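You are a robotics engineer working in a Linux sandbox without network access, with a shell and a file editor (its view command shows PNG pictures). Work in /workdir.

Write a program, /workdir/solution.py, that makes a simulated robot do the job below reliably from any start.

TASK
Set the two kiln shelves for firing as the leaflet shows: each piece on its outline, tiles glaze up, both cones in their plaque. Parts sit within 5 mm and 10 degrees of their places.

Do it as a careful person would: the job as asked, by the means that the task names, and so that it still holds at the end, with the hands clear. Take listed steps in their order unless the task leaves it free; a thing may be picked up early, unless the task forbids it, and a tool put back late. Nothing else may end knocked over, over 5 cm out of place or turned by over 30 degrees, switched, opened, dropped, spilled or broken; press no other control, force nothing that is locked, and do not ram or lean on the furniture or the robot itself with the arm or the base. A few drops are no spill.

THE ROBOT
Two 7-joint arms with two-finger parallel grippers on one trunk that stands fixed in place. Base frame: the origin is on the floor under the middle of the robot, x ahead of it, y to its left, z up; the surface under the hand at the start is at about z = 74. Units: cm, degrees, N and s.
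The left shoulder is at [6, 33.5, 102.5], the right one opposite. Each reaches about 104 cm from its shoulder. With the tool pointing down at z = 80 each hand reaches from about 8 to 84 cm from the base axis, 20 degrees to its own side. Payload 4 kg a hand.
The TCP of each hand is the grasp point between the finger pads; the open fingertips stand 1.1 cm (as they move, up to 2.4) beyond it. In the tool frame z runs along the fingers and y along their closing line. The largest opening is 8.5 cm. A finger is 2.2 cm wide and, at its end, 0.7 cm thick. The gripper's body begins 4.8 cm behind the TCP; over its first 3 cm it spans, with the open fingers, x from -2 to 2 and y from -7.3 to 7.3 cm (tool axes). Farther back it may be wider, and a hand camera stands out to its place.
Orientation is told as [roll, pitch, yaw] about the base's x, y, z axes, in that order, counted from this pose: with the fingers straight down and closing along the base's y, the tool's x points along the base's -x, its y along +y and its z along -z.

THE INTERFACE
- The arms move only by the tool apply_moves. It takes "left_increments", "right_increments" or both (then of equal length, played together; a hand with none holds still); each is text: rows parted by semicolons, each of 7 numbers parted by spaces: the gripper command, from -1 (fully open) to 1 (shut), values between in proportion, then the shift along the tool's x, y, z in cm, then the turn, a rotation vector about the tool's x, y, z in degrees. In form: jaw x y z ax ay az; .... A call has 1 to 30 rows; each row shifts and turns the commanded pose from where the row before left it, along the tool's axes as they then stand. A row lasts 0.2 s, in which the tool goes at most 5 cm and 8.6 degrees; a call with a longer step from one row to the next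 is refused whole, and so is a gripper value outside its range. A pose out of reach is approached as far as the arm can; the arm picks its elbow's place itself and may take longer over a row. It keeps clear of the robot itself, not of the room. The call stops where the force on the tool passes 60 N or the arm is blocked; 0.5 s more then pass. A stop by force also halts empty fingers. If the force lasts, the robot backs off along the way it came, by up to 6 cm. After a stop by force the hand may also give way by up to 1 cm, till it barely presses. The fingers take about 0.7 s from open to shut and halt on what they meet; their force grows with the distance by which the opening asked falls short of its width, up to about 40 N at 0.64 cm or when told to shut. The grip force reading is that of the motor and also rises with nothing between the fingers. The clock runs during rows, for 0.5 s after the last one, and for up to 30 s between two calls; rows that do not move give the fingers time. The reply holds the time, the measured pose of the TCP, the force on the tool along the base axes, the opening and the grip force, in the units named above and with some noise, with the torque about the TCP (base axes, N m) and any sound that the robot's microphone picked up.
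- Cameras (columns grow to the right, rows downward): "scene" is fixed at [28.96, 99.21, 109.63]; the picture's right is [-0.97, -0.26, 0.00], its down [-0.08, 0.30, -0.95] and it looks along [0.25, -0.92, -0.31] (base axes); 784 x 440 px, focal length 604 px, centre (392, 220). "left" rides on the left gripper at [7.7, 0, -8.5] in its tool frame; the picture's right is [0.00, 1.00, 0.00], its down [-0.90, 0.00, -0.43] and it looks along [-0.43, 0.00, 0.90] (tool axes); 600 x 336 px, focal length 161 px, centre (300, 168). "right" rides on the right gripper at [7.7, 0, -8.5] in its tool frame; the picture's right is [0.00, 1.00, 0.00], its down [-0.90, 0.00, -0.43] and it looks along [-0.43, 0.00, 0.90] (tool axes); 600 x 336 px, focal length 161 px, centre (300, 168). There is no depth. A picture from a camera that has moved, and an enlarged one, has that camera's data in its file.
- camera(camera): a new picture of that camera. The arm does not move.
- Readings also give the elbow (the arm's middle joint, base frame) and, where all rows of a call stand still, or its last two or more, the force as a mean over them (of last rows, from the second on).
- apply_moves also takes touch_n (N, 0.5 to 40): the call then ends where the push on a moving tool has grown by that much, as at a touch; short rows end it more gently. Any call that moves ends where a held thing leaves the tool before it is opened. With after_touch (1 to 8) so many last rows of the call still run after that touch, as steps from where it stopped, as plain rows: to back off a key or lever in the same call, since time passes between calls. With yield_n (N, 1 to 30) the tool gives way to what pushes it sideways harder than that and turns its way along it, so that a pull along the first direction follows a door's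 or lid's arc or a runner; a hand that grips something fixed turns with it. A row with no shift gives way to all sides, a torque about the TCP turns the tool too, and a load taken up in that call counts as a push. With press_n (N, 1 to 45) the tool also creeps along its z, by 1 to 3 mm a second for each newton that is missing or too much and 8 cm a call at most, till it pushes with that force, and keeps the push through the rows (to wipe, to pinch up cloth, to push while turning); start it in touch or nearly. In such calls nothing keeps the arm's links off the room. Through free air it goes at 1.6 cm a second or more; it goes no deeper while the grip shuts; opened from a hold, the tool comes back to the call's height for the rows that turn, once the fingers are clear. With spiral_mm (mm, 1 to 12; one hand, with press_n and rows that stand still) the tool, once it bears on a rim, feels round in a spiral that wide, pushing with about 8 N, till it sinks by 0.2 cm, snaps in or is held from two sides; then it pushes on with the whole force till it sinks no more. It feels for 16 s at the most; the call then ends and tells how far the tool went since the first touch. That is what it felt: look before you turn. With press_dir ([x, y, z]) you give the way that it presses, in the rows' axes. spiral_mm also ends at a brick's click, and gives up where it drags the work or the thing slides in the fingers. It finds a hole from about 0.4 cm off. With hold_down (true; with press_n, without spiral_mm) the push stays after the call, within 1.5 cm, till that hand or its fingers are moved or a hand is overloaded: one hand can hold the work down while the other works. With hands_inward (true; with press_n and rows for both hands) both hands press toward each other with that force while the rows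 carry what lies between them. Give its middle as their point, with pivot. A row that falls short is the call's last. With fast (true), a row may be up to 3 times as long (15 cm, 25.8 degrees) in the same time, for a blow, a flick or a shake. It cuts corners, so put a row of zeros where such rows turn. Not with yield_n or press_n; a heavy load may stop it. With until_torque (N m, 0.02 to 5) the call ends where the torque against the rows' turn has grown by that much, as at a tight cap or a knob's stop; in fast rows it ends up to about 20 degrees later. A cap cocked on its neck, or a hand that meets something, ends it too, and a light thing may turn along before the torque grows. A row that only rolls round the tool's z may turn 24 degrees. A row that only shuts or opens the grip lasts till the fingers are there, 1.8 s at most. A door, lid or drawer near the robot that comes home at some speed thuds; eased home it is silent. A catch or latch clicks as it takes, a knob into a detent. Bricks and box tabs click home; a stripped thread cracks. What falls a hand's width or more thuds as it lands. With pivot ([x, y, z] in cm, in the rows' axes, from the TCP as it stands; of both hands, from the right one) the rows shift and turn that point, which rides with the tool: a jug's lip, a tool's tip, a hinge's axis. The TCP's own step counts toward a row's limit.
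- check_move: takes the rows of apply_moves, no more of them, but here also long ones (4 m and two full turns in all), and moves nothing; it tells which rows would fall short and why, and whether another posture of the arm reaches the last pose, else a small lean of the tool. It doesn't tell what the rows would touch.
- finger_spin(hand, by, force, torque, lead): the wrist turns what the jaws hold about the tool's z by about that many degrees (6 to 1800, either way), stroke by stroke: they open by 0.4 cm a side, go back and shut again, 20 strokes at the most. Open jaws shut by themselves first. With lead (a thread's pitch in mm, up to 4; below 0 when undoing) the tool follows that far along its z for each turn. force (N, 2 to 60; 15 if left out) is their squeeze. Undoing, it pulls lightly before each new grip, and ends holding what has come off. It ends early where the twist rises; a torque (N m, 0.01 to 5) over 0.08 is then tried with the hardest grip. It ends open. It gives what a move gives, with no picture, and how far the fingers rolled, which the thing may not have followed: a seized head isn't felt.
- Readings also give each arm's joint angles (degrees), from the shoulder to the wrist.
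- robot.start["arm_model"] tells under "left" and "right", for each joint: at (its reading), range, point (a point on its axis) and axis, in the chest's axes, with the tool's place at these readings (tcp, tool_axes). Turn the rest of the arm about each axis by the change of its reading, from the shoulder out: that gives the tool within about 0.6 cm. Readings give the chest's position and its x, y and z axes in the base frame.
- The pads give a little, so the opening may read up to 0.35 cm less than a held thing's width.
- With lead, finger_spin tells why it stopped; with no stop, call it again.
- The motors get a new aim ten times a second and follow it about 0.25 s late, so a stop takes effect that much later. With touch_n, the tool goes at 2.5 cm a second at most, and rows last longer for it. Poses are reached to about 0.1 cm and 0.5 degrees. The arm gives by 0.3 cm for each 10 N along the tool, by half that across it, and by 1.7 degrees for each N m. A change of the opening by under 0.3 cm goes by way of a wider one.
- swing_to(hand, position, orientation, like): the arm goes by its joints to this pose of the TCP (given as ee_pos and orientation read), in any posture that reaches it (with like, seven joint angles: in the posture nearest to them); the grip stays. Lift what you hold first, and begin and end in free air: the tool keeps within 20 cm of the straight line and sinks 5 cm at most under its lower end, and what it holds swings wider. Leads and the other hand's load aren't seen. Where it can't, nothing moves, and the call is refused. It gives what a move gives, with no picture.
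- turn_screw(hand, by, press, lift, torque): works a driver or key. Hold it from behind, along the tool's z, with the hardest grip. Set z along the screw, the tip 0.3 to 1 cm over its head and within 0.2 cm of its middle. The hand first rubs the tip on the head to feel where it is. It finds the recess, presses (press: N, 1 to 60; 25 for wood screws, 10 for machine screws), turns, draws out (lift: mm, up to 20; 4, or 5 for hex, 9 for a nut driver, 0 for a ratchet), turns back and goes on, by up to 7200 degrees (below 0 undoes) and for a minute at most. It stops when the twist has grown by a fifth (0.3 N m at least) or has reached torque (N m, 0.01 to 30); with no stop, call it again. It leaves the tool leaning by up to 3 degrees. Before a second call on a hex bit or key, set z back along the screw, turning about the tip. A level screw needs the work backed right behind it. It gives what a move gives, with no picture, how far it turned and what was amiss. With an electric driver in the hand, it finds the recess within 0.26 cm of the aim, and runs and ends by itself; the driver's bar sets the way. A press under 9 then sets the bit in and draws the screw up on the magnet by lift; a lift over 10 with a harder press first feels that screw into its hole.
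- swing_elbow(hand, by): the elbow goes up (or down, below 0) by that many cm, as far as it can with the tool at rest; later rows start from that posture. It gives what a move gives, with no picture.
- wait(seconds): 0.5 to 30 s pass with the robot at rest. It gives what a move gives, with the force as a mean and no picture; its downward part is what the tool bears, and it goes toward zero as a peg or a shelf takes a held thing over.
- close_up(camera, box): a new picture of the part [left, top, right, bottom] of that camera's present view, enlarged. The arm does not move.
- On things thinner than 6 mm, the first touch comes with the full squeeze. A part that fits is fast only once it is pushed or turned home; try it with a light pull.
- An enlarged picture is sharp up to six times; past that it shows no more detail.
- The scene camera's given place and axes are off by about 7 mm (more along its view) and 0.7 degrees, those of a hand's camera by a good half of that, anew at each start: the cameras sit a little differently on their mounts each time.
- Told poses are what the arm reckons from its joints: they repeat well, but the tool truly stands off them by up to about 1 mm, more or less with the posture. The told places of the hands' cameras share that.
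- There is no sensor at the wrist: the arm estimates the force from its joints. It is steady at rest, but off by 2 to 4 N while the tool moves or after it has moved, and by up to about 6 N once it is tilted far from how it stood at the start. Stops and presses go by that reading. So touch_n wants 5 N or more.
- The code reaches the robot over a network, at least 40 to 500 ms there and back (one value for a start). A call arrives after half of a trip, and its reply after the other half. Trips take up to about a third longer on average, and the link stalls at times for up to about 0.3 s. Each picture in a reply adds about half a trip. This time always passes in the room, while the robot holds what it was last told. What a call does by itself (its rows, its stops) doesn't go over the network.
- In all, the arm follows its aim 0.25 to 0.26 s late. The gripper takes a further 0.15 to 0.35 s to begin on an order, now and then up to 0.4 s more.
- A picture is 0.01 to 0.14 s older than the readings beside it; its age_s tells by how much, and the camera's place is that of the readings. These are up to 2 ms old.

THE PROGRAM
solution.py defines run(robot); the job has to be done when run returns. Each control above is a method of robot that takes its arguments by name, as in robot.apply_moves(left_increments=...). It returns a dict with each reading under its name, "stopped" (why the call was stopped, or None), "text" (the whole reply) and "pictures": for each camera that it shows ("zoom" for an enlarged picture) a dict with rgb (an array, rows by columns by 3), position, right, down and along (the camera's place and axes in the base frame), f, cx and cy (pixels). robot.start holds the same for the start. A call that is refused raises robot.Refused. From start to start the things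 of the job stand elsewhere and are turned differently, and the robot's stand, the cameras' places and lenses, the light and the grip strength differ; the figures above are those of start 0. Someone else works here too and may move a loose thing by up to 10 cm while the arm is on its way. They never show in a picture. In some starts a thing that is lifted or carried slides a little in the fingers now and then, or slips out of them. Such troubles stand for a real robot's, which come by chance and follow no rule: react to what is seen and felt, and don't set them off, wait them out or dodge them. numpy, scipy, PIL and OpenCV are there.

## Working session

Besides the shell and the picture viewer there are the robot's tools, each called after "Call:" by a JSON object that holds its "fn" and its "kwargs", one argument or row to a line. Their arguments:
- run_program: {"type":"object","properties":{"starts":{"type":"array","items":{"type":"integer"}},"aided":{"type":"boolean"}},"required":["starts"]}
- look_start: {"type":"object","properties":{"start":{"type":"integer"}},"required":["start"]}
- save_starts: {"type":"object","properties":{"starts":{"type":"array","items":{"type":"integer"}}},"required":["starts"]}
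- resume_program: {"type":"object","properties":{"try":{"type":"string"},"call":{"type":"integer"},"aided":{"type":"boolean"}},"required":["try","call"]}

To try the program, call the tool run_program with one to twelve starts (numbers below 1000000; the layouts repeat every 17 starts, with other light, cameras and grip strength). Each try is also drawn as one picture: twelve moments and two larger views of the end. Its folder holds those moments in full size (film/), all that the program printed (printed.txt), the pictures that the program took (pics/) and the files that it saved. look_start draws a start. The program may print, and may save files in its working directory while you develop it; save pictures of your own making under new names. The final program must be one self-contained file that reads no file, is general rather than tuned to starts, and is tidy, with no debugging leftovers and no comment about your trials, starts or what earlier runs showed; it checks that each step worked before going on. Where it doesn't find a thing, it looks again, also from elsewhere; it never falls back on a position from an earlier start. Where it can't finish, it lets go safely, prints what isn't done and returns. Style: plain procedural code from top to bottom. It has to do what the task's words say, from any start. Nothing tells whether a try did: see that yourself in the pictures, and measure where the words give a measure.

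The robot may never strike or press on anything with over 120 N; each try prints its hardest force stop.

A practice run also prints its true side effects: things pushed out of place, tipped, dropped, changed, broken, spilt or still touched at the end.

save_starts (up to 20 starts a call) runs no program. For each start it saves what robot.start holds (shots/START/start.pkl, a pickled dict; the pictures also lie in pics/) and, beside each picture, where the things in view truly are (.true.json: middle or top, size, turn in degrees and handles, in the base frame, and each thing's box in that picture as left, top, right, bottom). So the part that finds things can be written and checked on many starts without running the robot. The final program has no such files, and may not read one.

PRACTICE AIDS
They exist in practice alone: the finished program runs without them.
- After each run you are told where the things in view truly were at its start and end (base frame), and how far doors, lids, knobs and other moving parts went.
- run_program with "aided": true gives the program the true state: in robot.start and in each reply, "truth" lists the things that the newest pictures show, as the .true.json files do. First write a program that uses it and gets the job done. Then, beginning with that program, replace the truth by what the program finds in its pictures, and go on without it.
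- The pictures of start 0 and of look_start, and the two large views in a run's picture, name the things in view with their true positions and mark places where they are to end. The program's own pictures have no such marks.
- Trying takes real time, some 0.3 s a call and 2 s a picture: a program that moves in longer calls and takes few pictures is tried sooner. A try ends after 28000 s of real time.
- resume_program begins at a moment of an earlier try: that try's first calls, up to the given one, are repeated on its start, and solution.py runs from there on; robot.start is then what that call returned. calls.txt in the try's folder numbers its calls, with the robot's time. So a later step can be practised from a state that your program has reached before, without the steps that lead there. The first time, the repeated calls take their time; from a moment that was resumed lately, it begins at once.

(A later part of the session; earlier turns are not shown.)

View /workdir/runs/002_start0/pics/001_zoom.png

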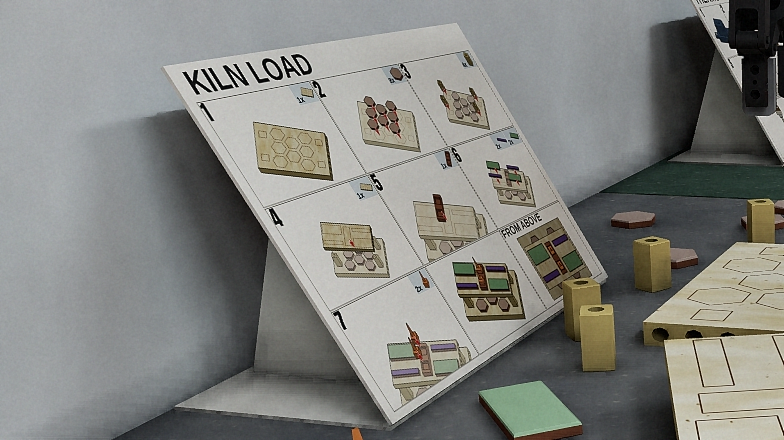

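View /workdir/runs/002_start0/pics/003_left.png

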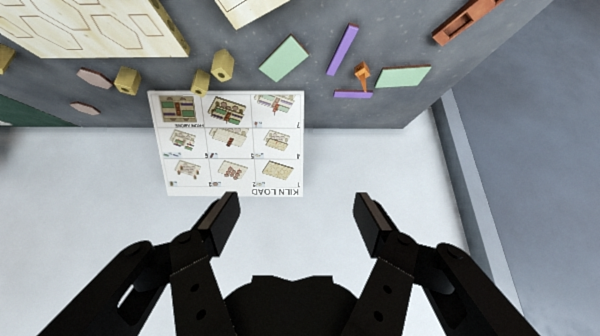

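View /workdir/runs/002_start0/film.png

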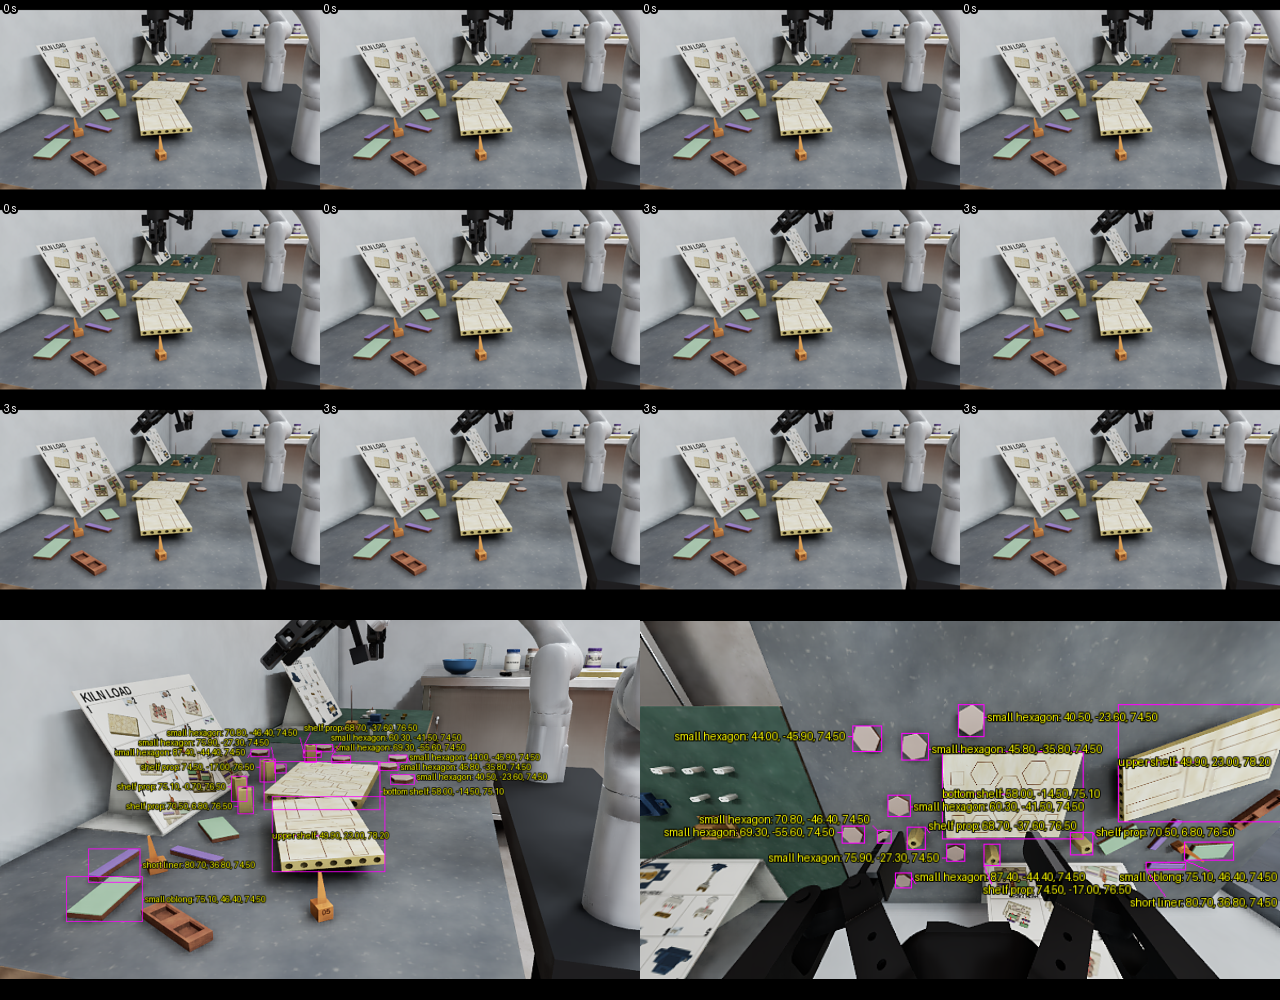

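```bash
cd /workdir; cat > solution.py <<'E'
import numpy as np
from scipy.spatial.transform import Rotation as Rot
R0=np.diag([-1.,1,-1])
def pose(r,h):
    return np.array(r[h+'_ee_pos']), Rot.from_euler('xyz',r[h+'_orientation'],degrees=True).as_matrix()@R0
def go(robot,r,h,p,R,jaw=-1):
    p0,Ra=pose(r,h)
    rv=Rot.from_matrix(Ra.T@R).as_rotvec(degrees=True)
    n=int(max(1,np.ceil(np.linalg.norm(p-p0)/4),np.ceil(np.linalg.norm(rv)/8)))
    rows=[];Rc=Ra
    for i in range(n):
        d=Rc.T@(p-p0)/n
        rows.append(' '.join('%.4f'%v for v in [jaw,*d,*(rv/n)]))
        Rc=Rc@Rot.from_rotvec(rv/n,degrees=True).as_matrix()
    return robot.apply_moves(**{h+'_increments':';'.join(rows)})
def E(r,p,y): return Rot.from_euler('xyz',[r,p,y],degrees=True).as_matrix()@R0
def run(robot):
    r=go(robot,robot.start,'left',np.array([74,0,104.]),E(0,-15,0))
    print(r['text'])
    r=robot.camera(camera='left')
    print(r['truth'])
    for j in range(3):
      for i in range(3):
        pass
    r=go(robot,r,'left',np.array([76,0,104.]),E(0,-35,0))
    r=robot.camera(camera='left')
    for b in [[180,30,420,200],[180,30,300,100],[300,30,420,100],[180,80,300,150],[300,80,420,150],[180,130,300,200],[300,130,420,200]]:
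        r=robot.close_up(camera='left',box=b)
    r=robot.close_up(camera='scene',box=[60,240,300,420])
    print(r['truth'])
    r=robot.close_up(camera='scene',box=[320,260,480,380])
    print(r['truth'])
E
```

```text
(no output)
```

Call:
{"fn": "run_program", "kwargs": {
  "starts": [0],
  "aided": true
}}

```text
start 0: the program crashed; ended at 3 s after 2 calls; force stops 0; side effects: none; picture: runs/003_start0/film.png
truly, at the start (base frame, cm): bottom shelf middle [58.0, -14.5, 75.1], turned -89.0 degrees; upper shelf middle [49.9, 23.0, 78.2], turned -67.0 degrees; small hexagon middle [40.5, -23.6, 74.5], turned -2.0 degrees; small hexagon middle [69.3, -55.6, 74.5], turned 91.0 degrees; small hexagon middle [75.9, -27.3, 74.5], turned -124.0 degrees; small hexagon middle [45.8, -35.8, 74.5], turned -137.0 degrees; small hexagon middle [44.0, -45.9, 74.5], turned 149.0 degrees; small hexagon middle [60.3, -41.5, 74.5], turned 56.0 degrees; small hexagon middle [70.8, -46.4, 74.5], turned 178.0 degrees; small hexagon middle [87.4, -44.4, 74.5], turned 101.0 degrees; shelf prop middle [68.7, -37.6, 76.5], turned 119.0 degrees; shelf prop middle [75.1, -0.7, 76.5], turned -137.0 degrees; shelf prop middle [74.5, -17.0, 76.5], turned -29.0 degrees; shelf prop middle [70.5, 6.8, 76.5], turned -159.0 degrees; small oblong middle [75.1, 46.4, 74.5], turned 95.0 degrees; short liner middle [80.7, 36.8, 74.5], turned -92.0 degrees
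truly, at the end (base frame, cm): bottom shelf middle [58.0, -14.5, 75.1], turned -89.0 degrees; upper shelf middle [49.9, 23.0, 78.2], turned -67.0 degrees; small hexagon middle [40.5, -23.6, 74.5], turned -2.0 degrees; small hexagon middle [69.3, -55.6, 74.5], turned 91.0 degrees; small hexagon middle [75.9, -27.3, 74.5], turned -124.0 degrees; small hexagon middle [45.8, -35.8, 74.5], turned -137.0 degrees; small hexagon middle [44.0, -45.9, 74.5], turned 149.0 degrees; small hexagon middle [60.3, -41.5, 74.5], turned 56.0 degrees; small hexagon middle [70.8, -46.4, 74.5], turned 178.0 degrees; small hexagon middle [87.4, -44.4, 74.5], turned 101.0 degrees; shelf prop middle [68.7, -37.6, 76.5], turned 119.0 degrees; shelf prop middle [75.1, -0.7, 76.5], turned -137.0 degrees; shelf prop middle [74.5, -17.0, 76.5], turned -29.0 degrees; shelf prop middle [70.5, 6.8, 76.5], turned -159.0 degrees; small oblong middle [75.1, 46.4, 74.5], turned 95.0 degrees; short liner middle [80.7, 36.8, 74.5], turned -92.0 degrees
l hexagon', 'centre': [40.5, -23.6, 74.5], 'size': [5.9, 5.1, 1.0], 'yaw': -2.0, 'tilt': 0, 'foot_top_z': [74.0, 75.1]}, {'name': 'small hexagon', 'centre': [69.3, -55.6, 74.5], 'size': [5.9, 5.1, 1.0], 'yaw': 91.0, 'tilt': 0, 'foot_top_z': [74.0, 75.1]}, {'name': 'small hexagon', 'centre': [75.9, -27.3, 74.5], 'size': [5.9, 5.1, 1.0], 'yaw': -124.0, 'tilt': 0, 'foot_top_z': [74.0, 75.0]}, {'name': 'small hexagon', 'centre': [45.8, -35.8, 74.5], 'size': [5.9, 5.1, 1.0], 'yaw': -137.0, 'tilt': 0, 'foot_top_z': [74.0, 75.0]}, {'name': 'small hexagon', 'centre': [44.0, -45.9, 74.5], 'size': [5.9, 5.1, 1.0], 'yaw': 149.0, 'tilt': 0, 'foot_top_z': [74.0, 75.0]}, {'name': 'small hexagon', 'centre': [60.3, -41.5, 74.5], 'size': [5.9, 5.1, 1.0], 'yaw': 56.0, 'tilt':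 0, 'foot_top_z': [74.0, 75.0]}, {'name': 'small hexagon', 'centre': [70.8, -46.4, 74.5], 'size': [5.9, 5.1, 1.0], 'yaw': 178.0, 'tilt': 0, 'foot_top_z': [74.0, 75.1]}, {'name': 'small hexagon', 'centre': [87.4, -44.4, 74.5], 'size': [5.9, 5.1, 1.0], 'yaw': 101.0, 'tilt': 0, 'foot_top_z': [74.0, 75.1]}, {'name': 'shelf prop', 'centre': [68.7, -37.6, 76.5], 'size': [2.8, 2.8, 5.1], 'yaw': 119.0, 'tilt': 0, 'foot_top_z': [74.0, 79.1]}, {'name': 'shelf prop', 'centre': [75.1, -0.7, 76.5], 'size': [2.8, 2.8, 5.1], 'yaw': -137.0, 'tilt': 0, 'foot_top_z': [74.0, 79.1]}, {'name': 'shelf prop', 'centre': [74.5, -17.0, 76.5], 'size': [2.8, 2.8, 5.1], 'yaw': -29.0, 'tilt': 0, 'foot_top_z': [74.0, 79.1]}, {'name': 'shelf prop', 'centre': [70.5, 6.8, 76.5], 'size': [2.8, 2.8, 5.1], 'yaw': -159.0, 'tilt': 0, 'foot_top_z': [74.0, 79.1]}, {'name': 'small oblong', 'centre': [75.1, 46.4, 74.5], 'size': [10.2, 5.1, 1.0], 'yaw': 95.0, 'tilt': 0, 'foot_top_z': [74.0, 75.0]}, {'name': 'short liner', 'centre': [80.7, 36.8, 74.5], 'size': [10.2, 1.9, 1.0], 'yaw': -92.0, 'tilt': 0, 'foot_top_z': [74.0, 75.0]}]
Traceback (most recent call last):
  File "solution.py", line 25, in run
    r=go(robot,r,'left',np.array([76,0,104.]),E(0,-35,0))
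  File "solution.py", line 7, in go
    p0,Ra=pose(r,h)
          ~~~~^^^^^
  File "solution.py", line 5, in pose
    return np.array(r[h+'_ee_pos']), Rot.from_euler('xyz',r[h+'_orientation'],degrees=True).as_matrix()@R0
                    ~^^^^^^^^^^^^^
KeyError: 'left_ee_pos'
```

```bash
cd /workdir; head -20 runs/003_start0/printed.txt | cut -c1-200; python3 - <<'E'
s=open('solution.py').read()
s=s.replace("    r=robot.camera(camera='left')\n    print(r['truth'])\n","    q=robot.camera(camera='left');print(q.keys(),q['text'])\n")
s=s.replace("print(r['truth'])","print([(t['name'],t.get('box')) for t in r['truth']])")
open('solution.py','w').write(s)
E
```

```text
clock: 2.6
left_ee_pos: [72.02, 1.24, 103.4]
left_orientation: [-0.2, -13.7, -0.1]
left_contact_force: [0.6, 0.5, -0.8]
left_wrist_torque: [0.02, 0.11, -0.02]
left_finger_gap: 8.53
left_grasp_force: 0.1
left_joint angles: [28.0, 64.8, -22.8, 1.6, 29.0, 101.4, 153.4]
left_elbow: [39.78, 15.71, 120.6]
left hand out of reach, approached as far as the arm can: row 7 (row 7: joint 4 at its end (1 is at the shoulder); short by 2.5 cm and 1.0 degrees)
right_ee_pos: [48.01, -25.5, 104.84]
right_orientation: [0.0, 0.0, 0.0]
right_contact_force: [1.8, 0.5, 0.4]
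right_wrist_torque: [-0.03, 0.3, 0.0]
right_finger_gap: 8.53
right_grasp_force: 0.0
right_joint angles: [-33.1, 33.5, -73.6, 84.8, 32.0, 85.4, 139.7]
right_elbow: [24.52, -46.21, 137.9]
left joints allow a turn about the tool's z of: [20.0, -320.0]
chest position: [-0.0, 0.0, 102.49]
```

Call:
{"fn": "run_program", "kwargs": {
  "starts": [0],
  "aided": true
}}

```text
start 0: the program ran to its end; ended at 6 s after 13 calls; force stops 0; side effects: none; picture: runs/004_start0/film.png
truly, at the start (base frame, cm): bottom shelf middle [58.0, -14.5, 75.1], turned -89.0 degrees; upper shelf middle [49.9, 23.0, 78.2], turned -67.0 degrees; small hexagon middle [40.5, -23.6, 74.5], turned -2.0 degrees; small hexagon middle [69.3, -55.6, 74.5], turned 91.0 degrees; small hexagon middle [75.9, -27.3, 74.5], turned -124.0 degrees; small hexagon middle [45.8, -35.8, 74.5], turned -137.0 degrees; small hexagon middle [44.0, -45.9, 74.5], turned 149.0 degrees; small hexagon middle [60.3, -41.5, 74.5], turned 56.0 degrees; small hexagon middle [70.8, -46.4, 74.5], turned 178.0 degrees; small hexagon middle [87.4, -44.4, 74.5], turned 101.0 degrees; shelf prop middle [68.7, -37.6, 76.5], turned 119.0 degrees; shelf prop middle [75.1, -0.7, 76.5], turned -137.0 degrees; shelf prop middle [74.5, -17.0, 76.5], turned -29.0 degrees; shelf prop middle [70.5, 6.8, 76.5], turned -159.0 degrees; small oblong middle [75.1, 46.4, 74.5], turned 95.0 degrees; short liner middle [80.7, 36.8, 74.5], turned -92.0 degrees
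truly, at the end (base frame, cm): bottom shelf middle [58.0, -14.5, 75.1], turned -89.0 degrees; upper shelf middle [49.9, 23.0, 78.2], turned -67.0 degrees; small hexagon middle [40.5, -23.6, 74.5], turned -2.0 degrees; small hexagon middle [69.3, -55.6, 74.5], turned 91.0 degrees; small hexagon middle [75.9, -27.3, 74.5], turned -124.0 degrees; small hexagon middle [45.8, -35.8, 74.5], turned -137.0 degrees; small hexagon middle [44.0, -45.9, 74.5], turned 149.0 degrees; small hexagon middle [60.3, -41.5, 74.5], turned 56.0 degrees; small hexagon middle [70.8, -46.4, 74.5], turned 178.0 degrees; small hexagon middle [87.4, -44.4, 74.5], turned 101.0 degrees; shelf prop middle [68.7, -37.6, 76.5], turned 119.0 degrees; shelf prop middle [75.1, -0.7, 76.5], turned -137.0 degrees; shelf prop middle [74.5, -17.0, 76.5], turned -29.0 degrees; shelf prop middle [70.5, 6.8, 76.5], turned -159.0 degrees; small oblong middle [75.1, 46.4, 74.5], turned 95.0 degrees; short liner middle [80.7, 36.8, 74.5], turned -92.0 degrees
clock: 2.6
left_ee_pos: [72.02, 1.24, 103.4]
left_orientation: [-0.1, -13.8, -0.3]
left_contact_force: [0.5, 0.6, -0.7]
left_wrist_torque: [-0.03, 0.1, 0.02]
left_finger_gap: 8.53
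left_grasp_force: 0.1
left_joint angles: [28.2, 65.0, -22.7, 1.1, 29.1, 101.7, 153.7]
left_elbow: [39.78, 15.61, 120.5]
left hand out of reach, approached as far as the arm can: row 7 (row 7: joint 4 at its end (1 is at the shoulder); short by 2.5 cm and 1.0 degrees)
right_ee_pos: [48.0, -25.48, 104.83]
right_orientation: [0.0, 0.0, 0.0]
right_contact_force: [1.9, 0.4, 0.4]
right_wrist_torque: [-0.02, 0.31, -0.01]
right_finger_gap: 8.53
right_grasp_force: 0.0
right_joint angles: [-33.1, 33.5, -73.6, 84.8, 32.0, 85.4, 139.7]
right_elbow: [24.52, -46.21, 137.9]
left joints allow a turn about the tool's z of: [20.0, -320.0]
chest position: [-0.0, 0.0, 102.49]
chest axes: [[1.0, 0.0, 0.0], [0.0, 1.0, 0.0], [0.0, 0.0, 1.0]]
dict_keys(['stopped', 'text', 'taken', 'truth', 'pictures']) taken
[('bottom shelf', None), ('upper shelf', None), ('small hexagon', None), ('small hexagon', None), ('small hexagon', None), ('small hexagon', None), ('small hexagon', None), ('small hexagon', None), ('small hexagon', None), ('small hexagon', None), ('shelf prop', None), ('shelf prop', None), ('shelf prop', None), ('shelf prop', None), ('small oblong', None), ('short liner', None)]
[('bottom shelf', None), ('upper shelf', None), ('small hexagon', None), ('small hexagon', None), ('small hexagon', None), ('small hexagon', None), ('small hexagon', None), ('small hexagon', None), ('small hexagon', None), ('small hexagon', None), ('shelf prop', None), ('shelf prop', None), ('shelf prop', None), ('shelf prop', None), ('small oblong', None), ('short liner', None)]
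```

```bash
cd /workdir; ls runs/004_start0/pics; python3 -c "
from PIL import Image
import glob
fs=sorted(glob.glob('runs/004_start0/pics/*zoom.png'))[1:7]
im=Image.new('RGB',(1200,336*3))
for j,f in enumerate(fs): im.paste(Image.open(f),((j%2)*600,(j//2)*336))
im.rotate(180).save('my/l.png')
"
```

```text
000_left.json
000_left.png
000_right.json
000_right.png
000_scene.json
000_scene.png
002_left.json
002_left.png
004_left.json
004_left.png
005_zoom.json
005_zoom.png
006_zoom.json
006_zoom.png
007_zoom.json
007_zoom.png
008_zoom.json
008_zoom.png
009_zoom.json
009_zoom.png
011_zoom.json
011_zoom.png
012_zoom.json
012_zoom.png
013_zoom.json
013_zoom.png
014_zoom.json
014_zoom.png
```

View /workdir/my/l.png

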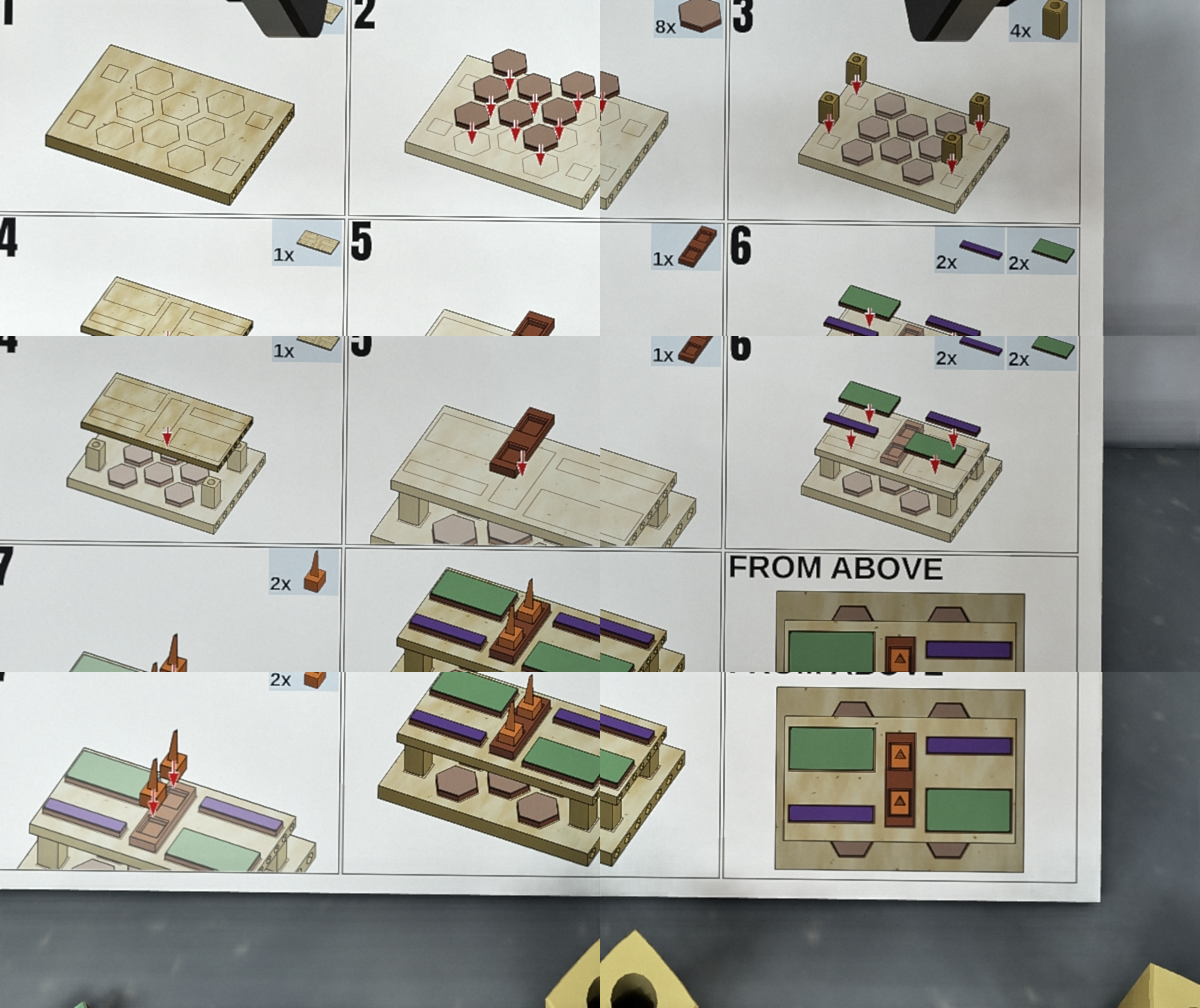

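```bash
cd /workdir; python3 - <<'E'
import pickle,json,numpy as np
from scipy.spatial.transform import Rotation as Rot
for i in range(17):
    d=pickle.load(open(f'shots/{i}/start.pkl','rb'))
    th={}
    for c in ['scene','left','right']:
        for t in json.load(open(f'shots/{i}/pics/000_{c}.true.json'))['things']:
            th[(t['name'],tuple(t['centre']))]=t
    print('==',i,d['left_ee_pos'],d['left_orientation'],d['right_ee_pos'],d['chest position'],np.round(d['arm_model']['left']['point'][1],1),np.round(d['arm_model']['right']['point'][1],1))
    for h in ['left','right']:
        p=d['pictures'][h];R=Rot.from_euler('xyz',d[h+'_orientation'],degrees=True).as_matrix()@np.diag([-1.,1,-1])
        print('   ',h,p['rgb'].shape,p['f'],np.round(R.T@(p['position']-d[h+'_ee_pos']),2),np.round(R.T@p['along'],3),np.round(R.T@p['right'],3),p['rgb'].mean((0,1)).round())
    print('   ',[(t['name'][-7:],t['centre'],t['yaw'],t['size']) for t in th.values() if 'hex' not in t['name'] and 'prop' not in t['name']])
E
```

```text
== 0 [52.59, 13.81, 98.43] [0.1, 0.0, 0.1] [48.01, -25.47, 104.83] [-0.0, 0.0, 102.49] [ 6.  33.5  0. ] [  5.7 -33.4   0. ]
    left (336, 600, 3) 161.3 [ 7.62 -0.07 -8.4 ] [-0.43  -0.001  0.903] [-0.001  1.     0.001] [123. 127. 127.]
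    right (336, 600, 3) 161.3 [ 7.72  0.02 -8.37] [-0.431 -0.     0.902] [-0.  1.  0.] [107. 113. 111.]
    [('m shelf', [58.0, -14.5, 75.1], -89.0, [30.0, 22.0, 2.2]), ('r shelf', [49.9, 23.0, 78.2], -67.0, [28.0, 15.0, 1.5]), (' oblong', [75.1, 46.4, 74.5], 95.0, [10.2, 5.1, 1.0]), ('t liner', [80.7, 36.8, 74.5], -92.0, [10.2, 1.9, 1.0])]
== 1 [51.41, 17.61, 98.37] [0.0, 0.0, 0.0] [46.65, -28.0, 104.2] [-0.01, 0.0, 102.48] [ 6.  33.5  0. ] [  5.6 -33.4   0. ]
    left (336, 600, 3) 161.3 [ 7.76 -0.04 -8.41] [-0.431  0.     0.902] [ 0.  1. -0.] [104. 103.  98.]
    right (336, 600, 3) 161.3 [ 7.62  0.03 -8.39] [-0.43   0.001  0.903] [ 0.     1.    -0.001] [90. 95. 90.]
    [('m shelf', [53.7, -11.0, 75.1], 54.0, [30.0, 22.0, 2.2]), ('r shelf', [51.6, 22.1, 78.2], -65.0, [28.0, 15.0, 1.5]), (' oblong', [71.7, 29.7, 74.5], 173.0, [10.2, 5.1, 1.0]), ('t liner', [74.8, 14.0, 74.5], -82.0, [10.2, 1.9, 1.0])]
== 2 [48.75, 24.13, 100.23] [0.0, -0.1, 0.1] [53.13, -11.6, 100.3] [0.02, 0.01, 102.47] [ 5.8 33.5  0. ] [  6.1 -33.5   0. ]
    left (336, 600, 3) 161.3 [ 7.66  0.03 -8.4 ] [-0.429 -0.     0.904] [0.    1.    0.001] [124. 130. 133.]
    right (336, 600, 3) 161.3 [ 7.71 -0.05 -8.4 ] [-0.429  0.     0.904] [0.001 1.    0.   ] [114. 118. 116.]
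    [('m shelf', [51.4, -5.8, 75.1], 2.0, [30.0, 22.0, 2.2]), ('r shelf', [51.0, 33.6, 78.2], -83.0, [28.0, 15.0, 1.5]), (' oblong', [67.0, 22.7, 74.5], 126.0, [10.2, 5.1, 1.0]), ('t liner', [76.3, 28.6, 74.5], -89.0, [10.2, 1.9, 1.0])]
== 3 [48.18, 25.13, 99.03] [0.0, 0.0, 0.1] [49.05, -23.3, 104.47] [-0.0, 0.01, 102.49] [ 5.9 33.5  0. ] [  5.8 -33.5   0. ]
    left (336, 600, 3) 161.3 [ 7.62  0.02 -8.39] [-0.429 -0.001  0.903] [-0.002  1.     0.001] [121. 120. 115.]
    right (336, 600, 3) 161.3 [ 7.74 -0.03 -8.39] [-0.43  -0.001  0.903] [-0.     1.     0.001] [123. 125. 119.]
    [('m shelf', [43.2, -9.3, 75.1], 52.0, [30.0, 22.0, 2.2]), ('r shelf', [52.8, 20.9, 78.2], -89.0, [28.0, 15.0, 1.5]), (' oblong', [31.9, 17.0, 74.5], 129.0, [10.2, 5.1, 1.0]), ('t liner', [70.3, 13.8, 74.5], 61.0, [10.2, 1.9, 1.0])]
== 4 [44.73, 10.64, 106.93] [0.0, 0.1, 0.1] [45.41, -29.81, 105.67] [-0.01, -0.01, 102.48] [ 6.1 33.5  0. ] [  5.6 -33.4   0. ]
    left (336, 600, 3) 161.3 [ 7.65  0.05 -8.4 ] [-0.431  0.     0.903] [-0.001  1.    -0.   ] [91. 89. 82.]
    right (336, 600, 3) 161.3 [ 7.7  -0.04 -8.35] [-0.431  0.     0.902] [0. 1. 0.] [101. 101.  92.]
    [('m shelf', [45.9, -15.1, 75.1], 127.0, [30.0, 22.0, 2.2]), ('r shelf', [62.6, 16.9, 78.2], -89.0, [28.0, 15.0, 1.5]), (' oblong', [68.8, -2.4, 74.5], -99.0, [10.2, 5.1, 1.0]), ('t liner', [74.3, 13.7, 74.5], -67.0, [10.2, 1.9, 1.0])]
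== 5 [53.72, 8.33, 99.56] [0.0, 0.0, 0.1] [45.07, -30.32, 108.99] [-0.0, -0.0, 102.47] [ 6.1 33.5  0. ] [  5.6 -33.4   0. ]
    left (336, 600, 3) 161.3 [ 7.74 -0.01 -8.4 ] [-0.43   0.001  0.903] [-0.001  1.    -0.001] [98. 97. 91.]
    right (336, 600, 3) 161.3 [ 7.66  0.01 -8.36] [-0.43   0.     0.903] [-0.001  1.    -0.001] [83. 78. 71.]
    [('m shelf', [58.3, -20.0, 75.1], -90.0, [30.0, 22.0, 2.2]), ('r shelf', [55.5, 12.2, 78.2], -90.0, [28.0, 15.0, 1.5]), (' oblong', [72.0, 12.5, 74.5], -24.0, [10.2, 5.1, 1.0]), ('t liner', [73.5, 26.1, 74.5], -87.0, [10.2, 1.9, 1.0])]
== 6 [51.64, 17.07, 104.02] [0.0, -0.1, 0.0] [46.86, -27.59, 103.51] [0.02, -0.02, 102.48] [ 6.  33.5  0. ] [  5.7 -33.4   0. ]
    left (336, 600, 3) 161.3 [ 7.74  0.04 -8.39] [-0.431 -0.001  0.903] [0.001 1.    0.001] [92. 94. 92.]
    right (336, 600, 3) 161.3 [ 7.65  0.   -8.38] [-0.432 -0.001  0.902] [0.    1.    0.001] [69. 75. 75.]
    [('m shelf', [58.3, -20.0, 75.1], -90.0, [30.0, 22.0, 2.2]), ('r shelf', [56.0, 19.8, 78.2], -87.0, [28.0, 15.0, 1.5]), (' oblong', [72.0, 21.1, 74.5], 8.0, [10.2, 5.1, 1.0]), ('t liner', [74.2, 8.7, 74.5], -80.0, [10.2, 1.9, 1.0])]
== 7 [45.72, 4.95, 98.99] [0.0, 0.0, 0.1] [55.73, -42.87, 101.11] [0.01, -0.01, 102.48] [ 6.2 33.5  0. ] [  6.2 -33.5   0. ]
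    left (336, 600, 3) 161.3 [ 7.64  0.01 -8.44] [-0.432 -0.     0.902] [-0.001  1.     0.   ] [118. 111. 100.]
    right (336, 600, 3) 161.3 [ 7.73  0.   -8.38] [-0.432  0.     0.902] [0.001 1.    0.   ] [88. 88. 79.]
    [('m shelf', [46.4, -23.7, 75.1], -8.0, [30.0, 22.0, 2.2]), ('r shelf', [57.4, 10.9, 78.2], -87.0, [28.0, 15.0, 1.5]), (' oblong', [61.0, -2.5, 74.5], -6.0, [10.2, 5.1, 1.0]), ('t liner', [84.8, 20.9, 74.5], 34.0, [10.2, 1.9, 1.0])]
== 8 [42.17, 18.4, 106.62] [0.0, -0.1, 0.0] [43.22, -15.67, 107.63] [-0.0, 0.01, 102.47] [ 5.9 33.5  0. ] [  6.  -33.5   0. ]
    left (336, 600, 3) 161.3 [ 7.64 -0.01 -8.41] [-0.43  -0.001  0.903] [-0.002  1.    -0.   ] [115. 110. 102.]
    right (336, 600, 3) 161.3 [ 7.72  0.01 -8.43] [-0.431 -0.     0.902] [-0.002  1.    -0.001] [117. 110.  99.]
    [('m shelf', [60.0, -15.3, 75.1], -90.0, [30.0, 22.0, 2.2]), ('r shelf', [56.6, 17.2, 78.2], -96.0, [28.0, 15.0, 1.5]), (' oblong', [66.8, 16.5, 74.5], -82.0, [10.2, 5.1, 1.0]), ('t liner', [89.6, 30.0, 74.5], -85.0, [10.2, 1.9, 1.0])]
== 9 [46.44, 28.19, 102.42] [0.0, 0.0, 0.0] [44.37, -12.03, 105.23] [0.0, 0.01, 102.48] [ 5.7 33.4  0. ] [  6.  -33.5   0. ]
    left (336, 600, 3) 161.3 [ 7.64  0.06 -8.4 ] [-0.432 -0.002  0.902] [-0.002  1.     0.001] [118. 120. 120.]
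    right (336, 600, 3) 161.3 [ 7.7  -0.04 -8.39] [-0.431 -0.001  0.902] [-0.001  1.     0.001] [ 91. 103. 109.]
    [('m shelf', [56.7, -8.7, 75.1], -89.0, [30.0, 22.0, 2.2]), ('r shelf', [53.8, 25.8, 78.2], -97.0, [28.0, 15.0, 1.5]), (' oblong', [36.3, 24.4, 74.5], -9.0, [10.2, 5.1, 1.0]), ('t liner', [71.5, 25.8, 74.5], 71.0, [10.2, 1.9, 1.0])]
== 10 [44.12, 12.95, 108.3] [0.1, 0.1, 0.0] [51.42, -30.22, 102.39] [-0.01, -0.01, 102.47] [ 6.1 33.5  0. ] [  5.7 -33.4   0. ]
    left (336, 600, 3) 161.3 [ 7.59  0.02 -8.32] [-0.43   0.     0.903] [-0.  1. -0.] [ 89.  99. 101.]
    right (336, 600, 3) 161.3 [ 7.7  -0.03 -8.4 ] [-0.429  0.001  0.903] [ 0.     1.    -0.001] [90. 92. 86.]
    [('m shelf', [48.0, -12.5, 75.1], 172.0, [30.0, 22.0, 2.2]), ('r shelf', [60.0, 28.9, 78.2], -91.0, [28.0, 15.0, 1.5]), (' oblong', [68.8, 12.8, 74.5], -113.0, [10.2, 5.1, 1.0]), ('t liner', [76.3, 20.5, 74.5], -87.0, [10.2, 1.9, 1.0])]
== 11 [48.5, 24.44, 102.74] [0.0, 0.1, 0.1] [50.78, -19.53, 101.91] [-0.02, -0.01, 102.48] [ 6.  33.5  0. ] [  5.9 -33.5   0. ]
    left (336, 600, 3) 161.3 [ 7.75  0.02 -8.4 ] [-0.43  -0.002  0.903] [-0.001  1.     0.001] [120. 123. 125.]
    right (336, 600, 3) 161.3 [ 7.63 -0.   -8.36] [-0.431 -0.001  0.902] [0.001 1.    0.001] [ 91.  99. 101.]
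    [('m shelf', [58.3, -15.0, 75.1], -90.0, [30.0, 22.0, 2.2]), ('r shelf', [55.6, 23.8, 78.2], -89.0, [28.0, 15.0, 1.5]), (' oblong', [67.5, 17.3, 74.5], 165.0, [10.2, 5.1, 1.0]), ('t liner', [69.6, 7.0, 74.5], 16.0, [10.2, 1.9, 1.0])]
== 12 [45.45, 6.96, 108.3] [0.0, 0.0, 0.0] [50.0, -37.91, 104.08] [-0.01, -0.0, 102.5] [ 6.2 33.5  0. ] [  6.3 -33.5   0. ]
    left (336, 600, 3) 161.3 [ 7.61  0.   -8.39] [-0.43   0.001  0.903] [ 0.001  1.    -0.001] [ 95. 100.  99.]
    right (336, 600, 3) 161.3 [ 7.74  0.01 -8.38] [-0.429  0.001  0.903] [ 0.001  1.    -0.001] [82. 87. 84.]
    [('m shelf', [50.6, -25.4, 75.1], 30.0, [30.0, 22.0, 2.2]), ('r shelf', [51.1, 12.6, 78.2], -90.0, [28.0, 15.0, 1.5]), (' oblong', [85.1, 26.5, 74.5], 70.0, [10.2, 5.1, 1.0]), ('t liner', [70.2, 6.9, 74.5], -38.0, [10.2, 1.9, 1.0])]
== 13 [49.35, 22.77, 100.82] [0.0, 0.0, 0.1] [43.33, -15.16, 104.91] [0.01, 0.01, 102.45] [ 5.8 33.5  0. ] [  6.  -33.5   0. ]
    left (336, 600, 3) 161.3 [ 7.76 -0.05 -8.39] [-0.432  0.001  0.902] [0.002 1.    0.   ] [110. 111. 106.]
    right (336, 600, 3) 161.3 [ 7.64  0.02 -8.41] [-0.431  0.001  0.903] [0.002 1.    0.   ] [86. 89. 84.]
    [('m shelf', [58.3, -5.0, 75.1], -90.0, [30.0, 22.0, 2.2]), ('r shelf', [55.2, 31.9, 78.2], -88.0, [28.0, 15.0, 1.5]), (' oblong', [40.4, 22.6, 74.5], -110.0, [10.2, 5.1, 1.0]), ('t liner', [87.5, 38.8, 74.5], 124.0, [10.2, 1.9, 1.0])]
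== 14 [43.26, 15.63, 106.79] [-0.1, 0.0, 0.1] [48.33, -24.89, 99.94] [-0.0, -0.01, 102.47] [ 5.9 33.5  0. ] [  5.7 -33.5   0. ]
    left (336, 600, 3) 161.3 [ 7.62  0.05 -8.41] [-0.43   0.002  0.903] [-0.     1.    -0.002] [82. 82. 82.]
    right (336, 600, 3) 161.3 [ 7.72 -0.02 -8.4 ] [-0.43   0.001  0.903] [ 0.     1.    -0.001] [76. 78. 75.]
    [('m shelf', [57.3, -16.6, 75.1], -91.0, [30.0, 22.0, 2.2]), ('r shelf', [58.8, 23.8, 78.2], -87.0, [28.0, 15.0, 1.5]), (' oblong', [64.5, 5.6, 74.5], -96.0, [10.2, 5.1, 1.0]), ('t liner', [72.7, 18.6, 74.5], -97.0, [10.2, 1.9, 1.0])]
== 15 [45.48, 6.48, 106.33] [-0.1, -0.1, -0.1] [47.28, -26.77, 104.13] [0.01, -0.0, 102.46] [ 6.2 33.5  0. ] [  5.7 -33.4   0. ]
    left (336, 600, 3) 161.3 [ 7.73  0.04 -8.42] [-0.43   0.002  0.903] [ 0.     1.    -0.002] [107. 103.  97.]
    right (336, 600, 3) 161.3 [ 7.65 -0.05 -8.41] [-0.431  0.002  0.902] [ 0.001  1.    -0.002] [86. 91. 86.]
    [('m shelf', [58.3, -25.0, 75.1], -90.0, [30.0, 22.0, 2.2]), ('r shelf', [51.7, 13.5, 78.2], -75.0, [28.0, 15.0, 1.5]), (' oblong', [68.7, 3.4, 74.5], 31.0, [10.2, 5.1, 1.0]), ('t liner', [70.5, 15.8, 74.5], -136.0, [10.2, 1.9, 1.0])]
== 16 [60.61, 8.37, 98.94] [0.0, 0.0, 0.1] [53.81, -32.2, 100.48] [-0.02, -0.0, 102.48] [ 6.1 33.5  0. ] [  5.7 -33.4   0. ]
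    left (336, 600, 3) 161.3 [ 7.6  -0.07 -8.37] [-0.431 -0.     0.902] [0. 1. 0.] [124. 118. 105.]
    right (336, 600, 3) 161.3 [ 7.72  0.02 -8.35] [-0.43  -0.002  0.903] [-0.     1.     0.002] [96. 93. 83.]
    [('m shelf', [46.7, -20.9, 75.1], 131.0, [30.0, 22.0, 2.2]), ('r shelf', [53.9, 9.2, 78.2], -88.0, [28.0, 15.0, 1.5]), (' oblong', [30.2, 20.5, 74.5], 1.0, [10.2, 5.1, 1.0]), ('t liner', [77.5, 21.4, 74.5], -155.0, [10.2, 1.9, 1.0])]
```

```bash
cd /workdir; python3 -c "
from PIL import Image
im=Image.new('RGB',(600*3,336*6))
for i in range(17):
    a=Image.open(f'shots/{i}/pics/000_{\"left\" if i%2 else \"right\"}.png'); 
    a.thumbnail((600,336))
    im.paste(a,((i%3)*600,(i//3)*336))
im.save(f'my/m.png')
"
```

```text
(no output)
```

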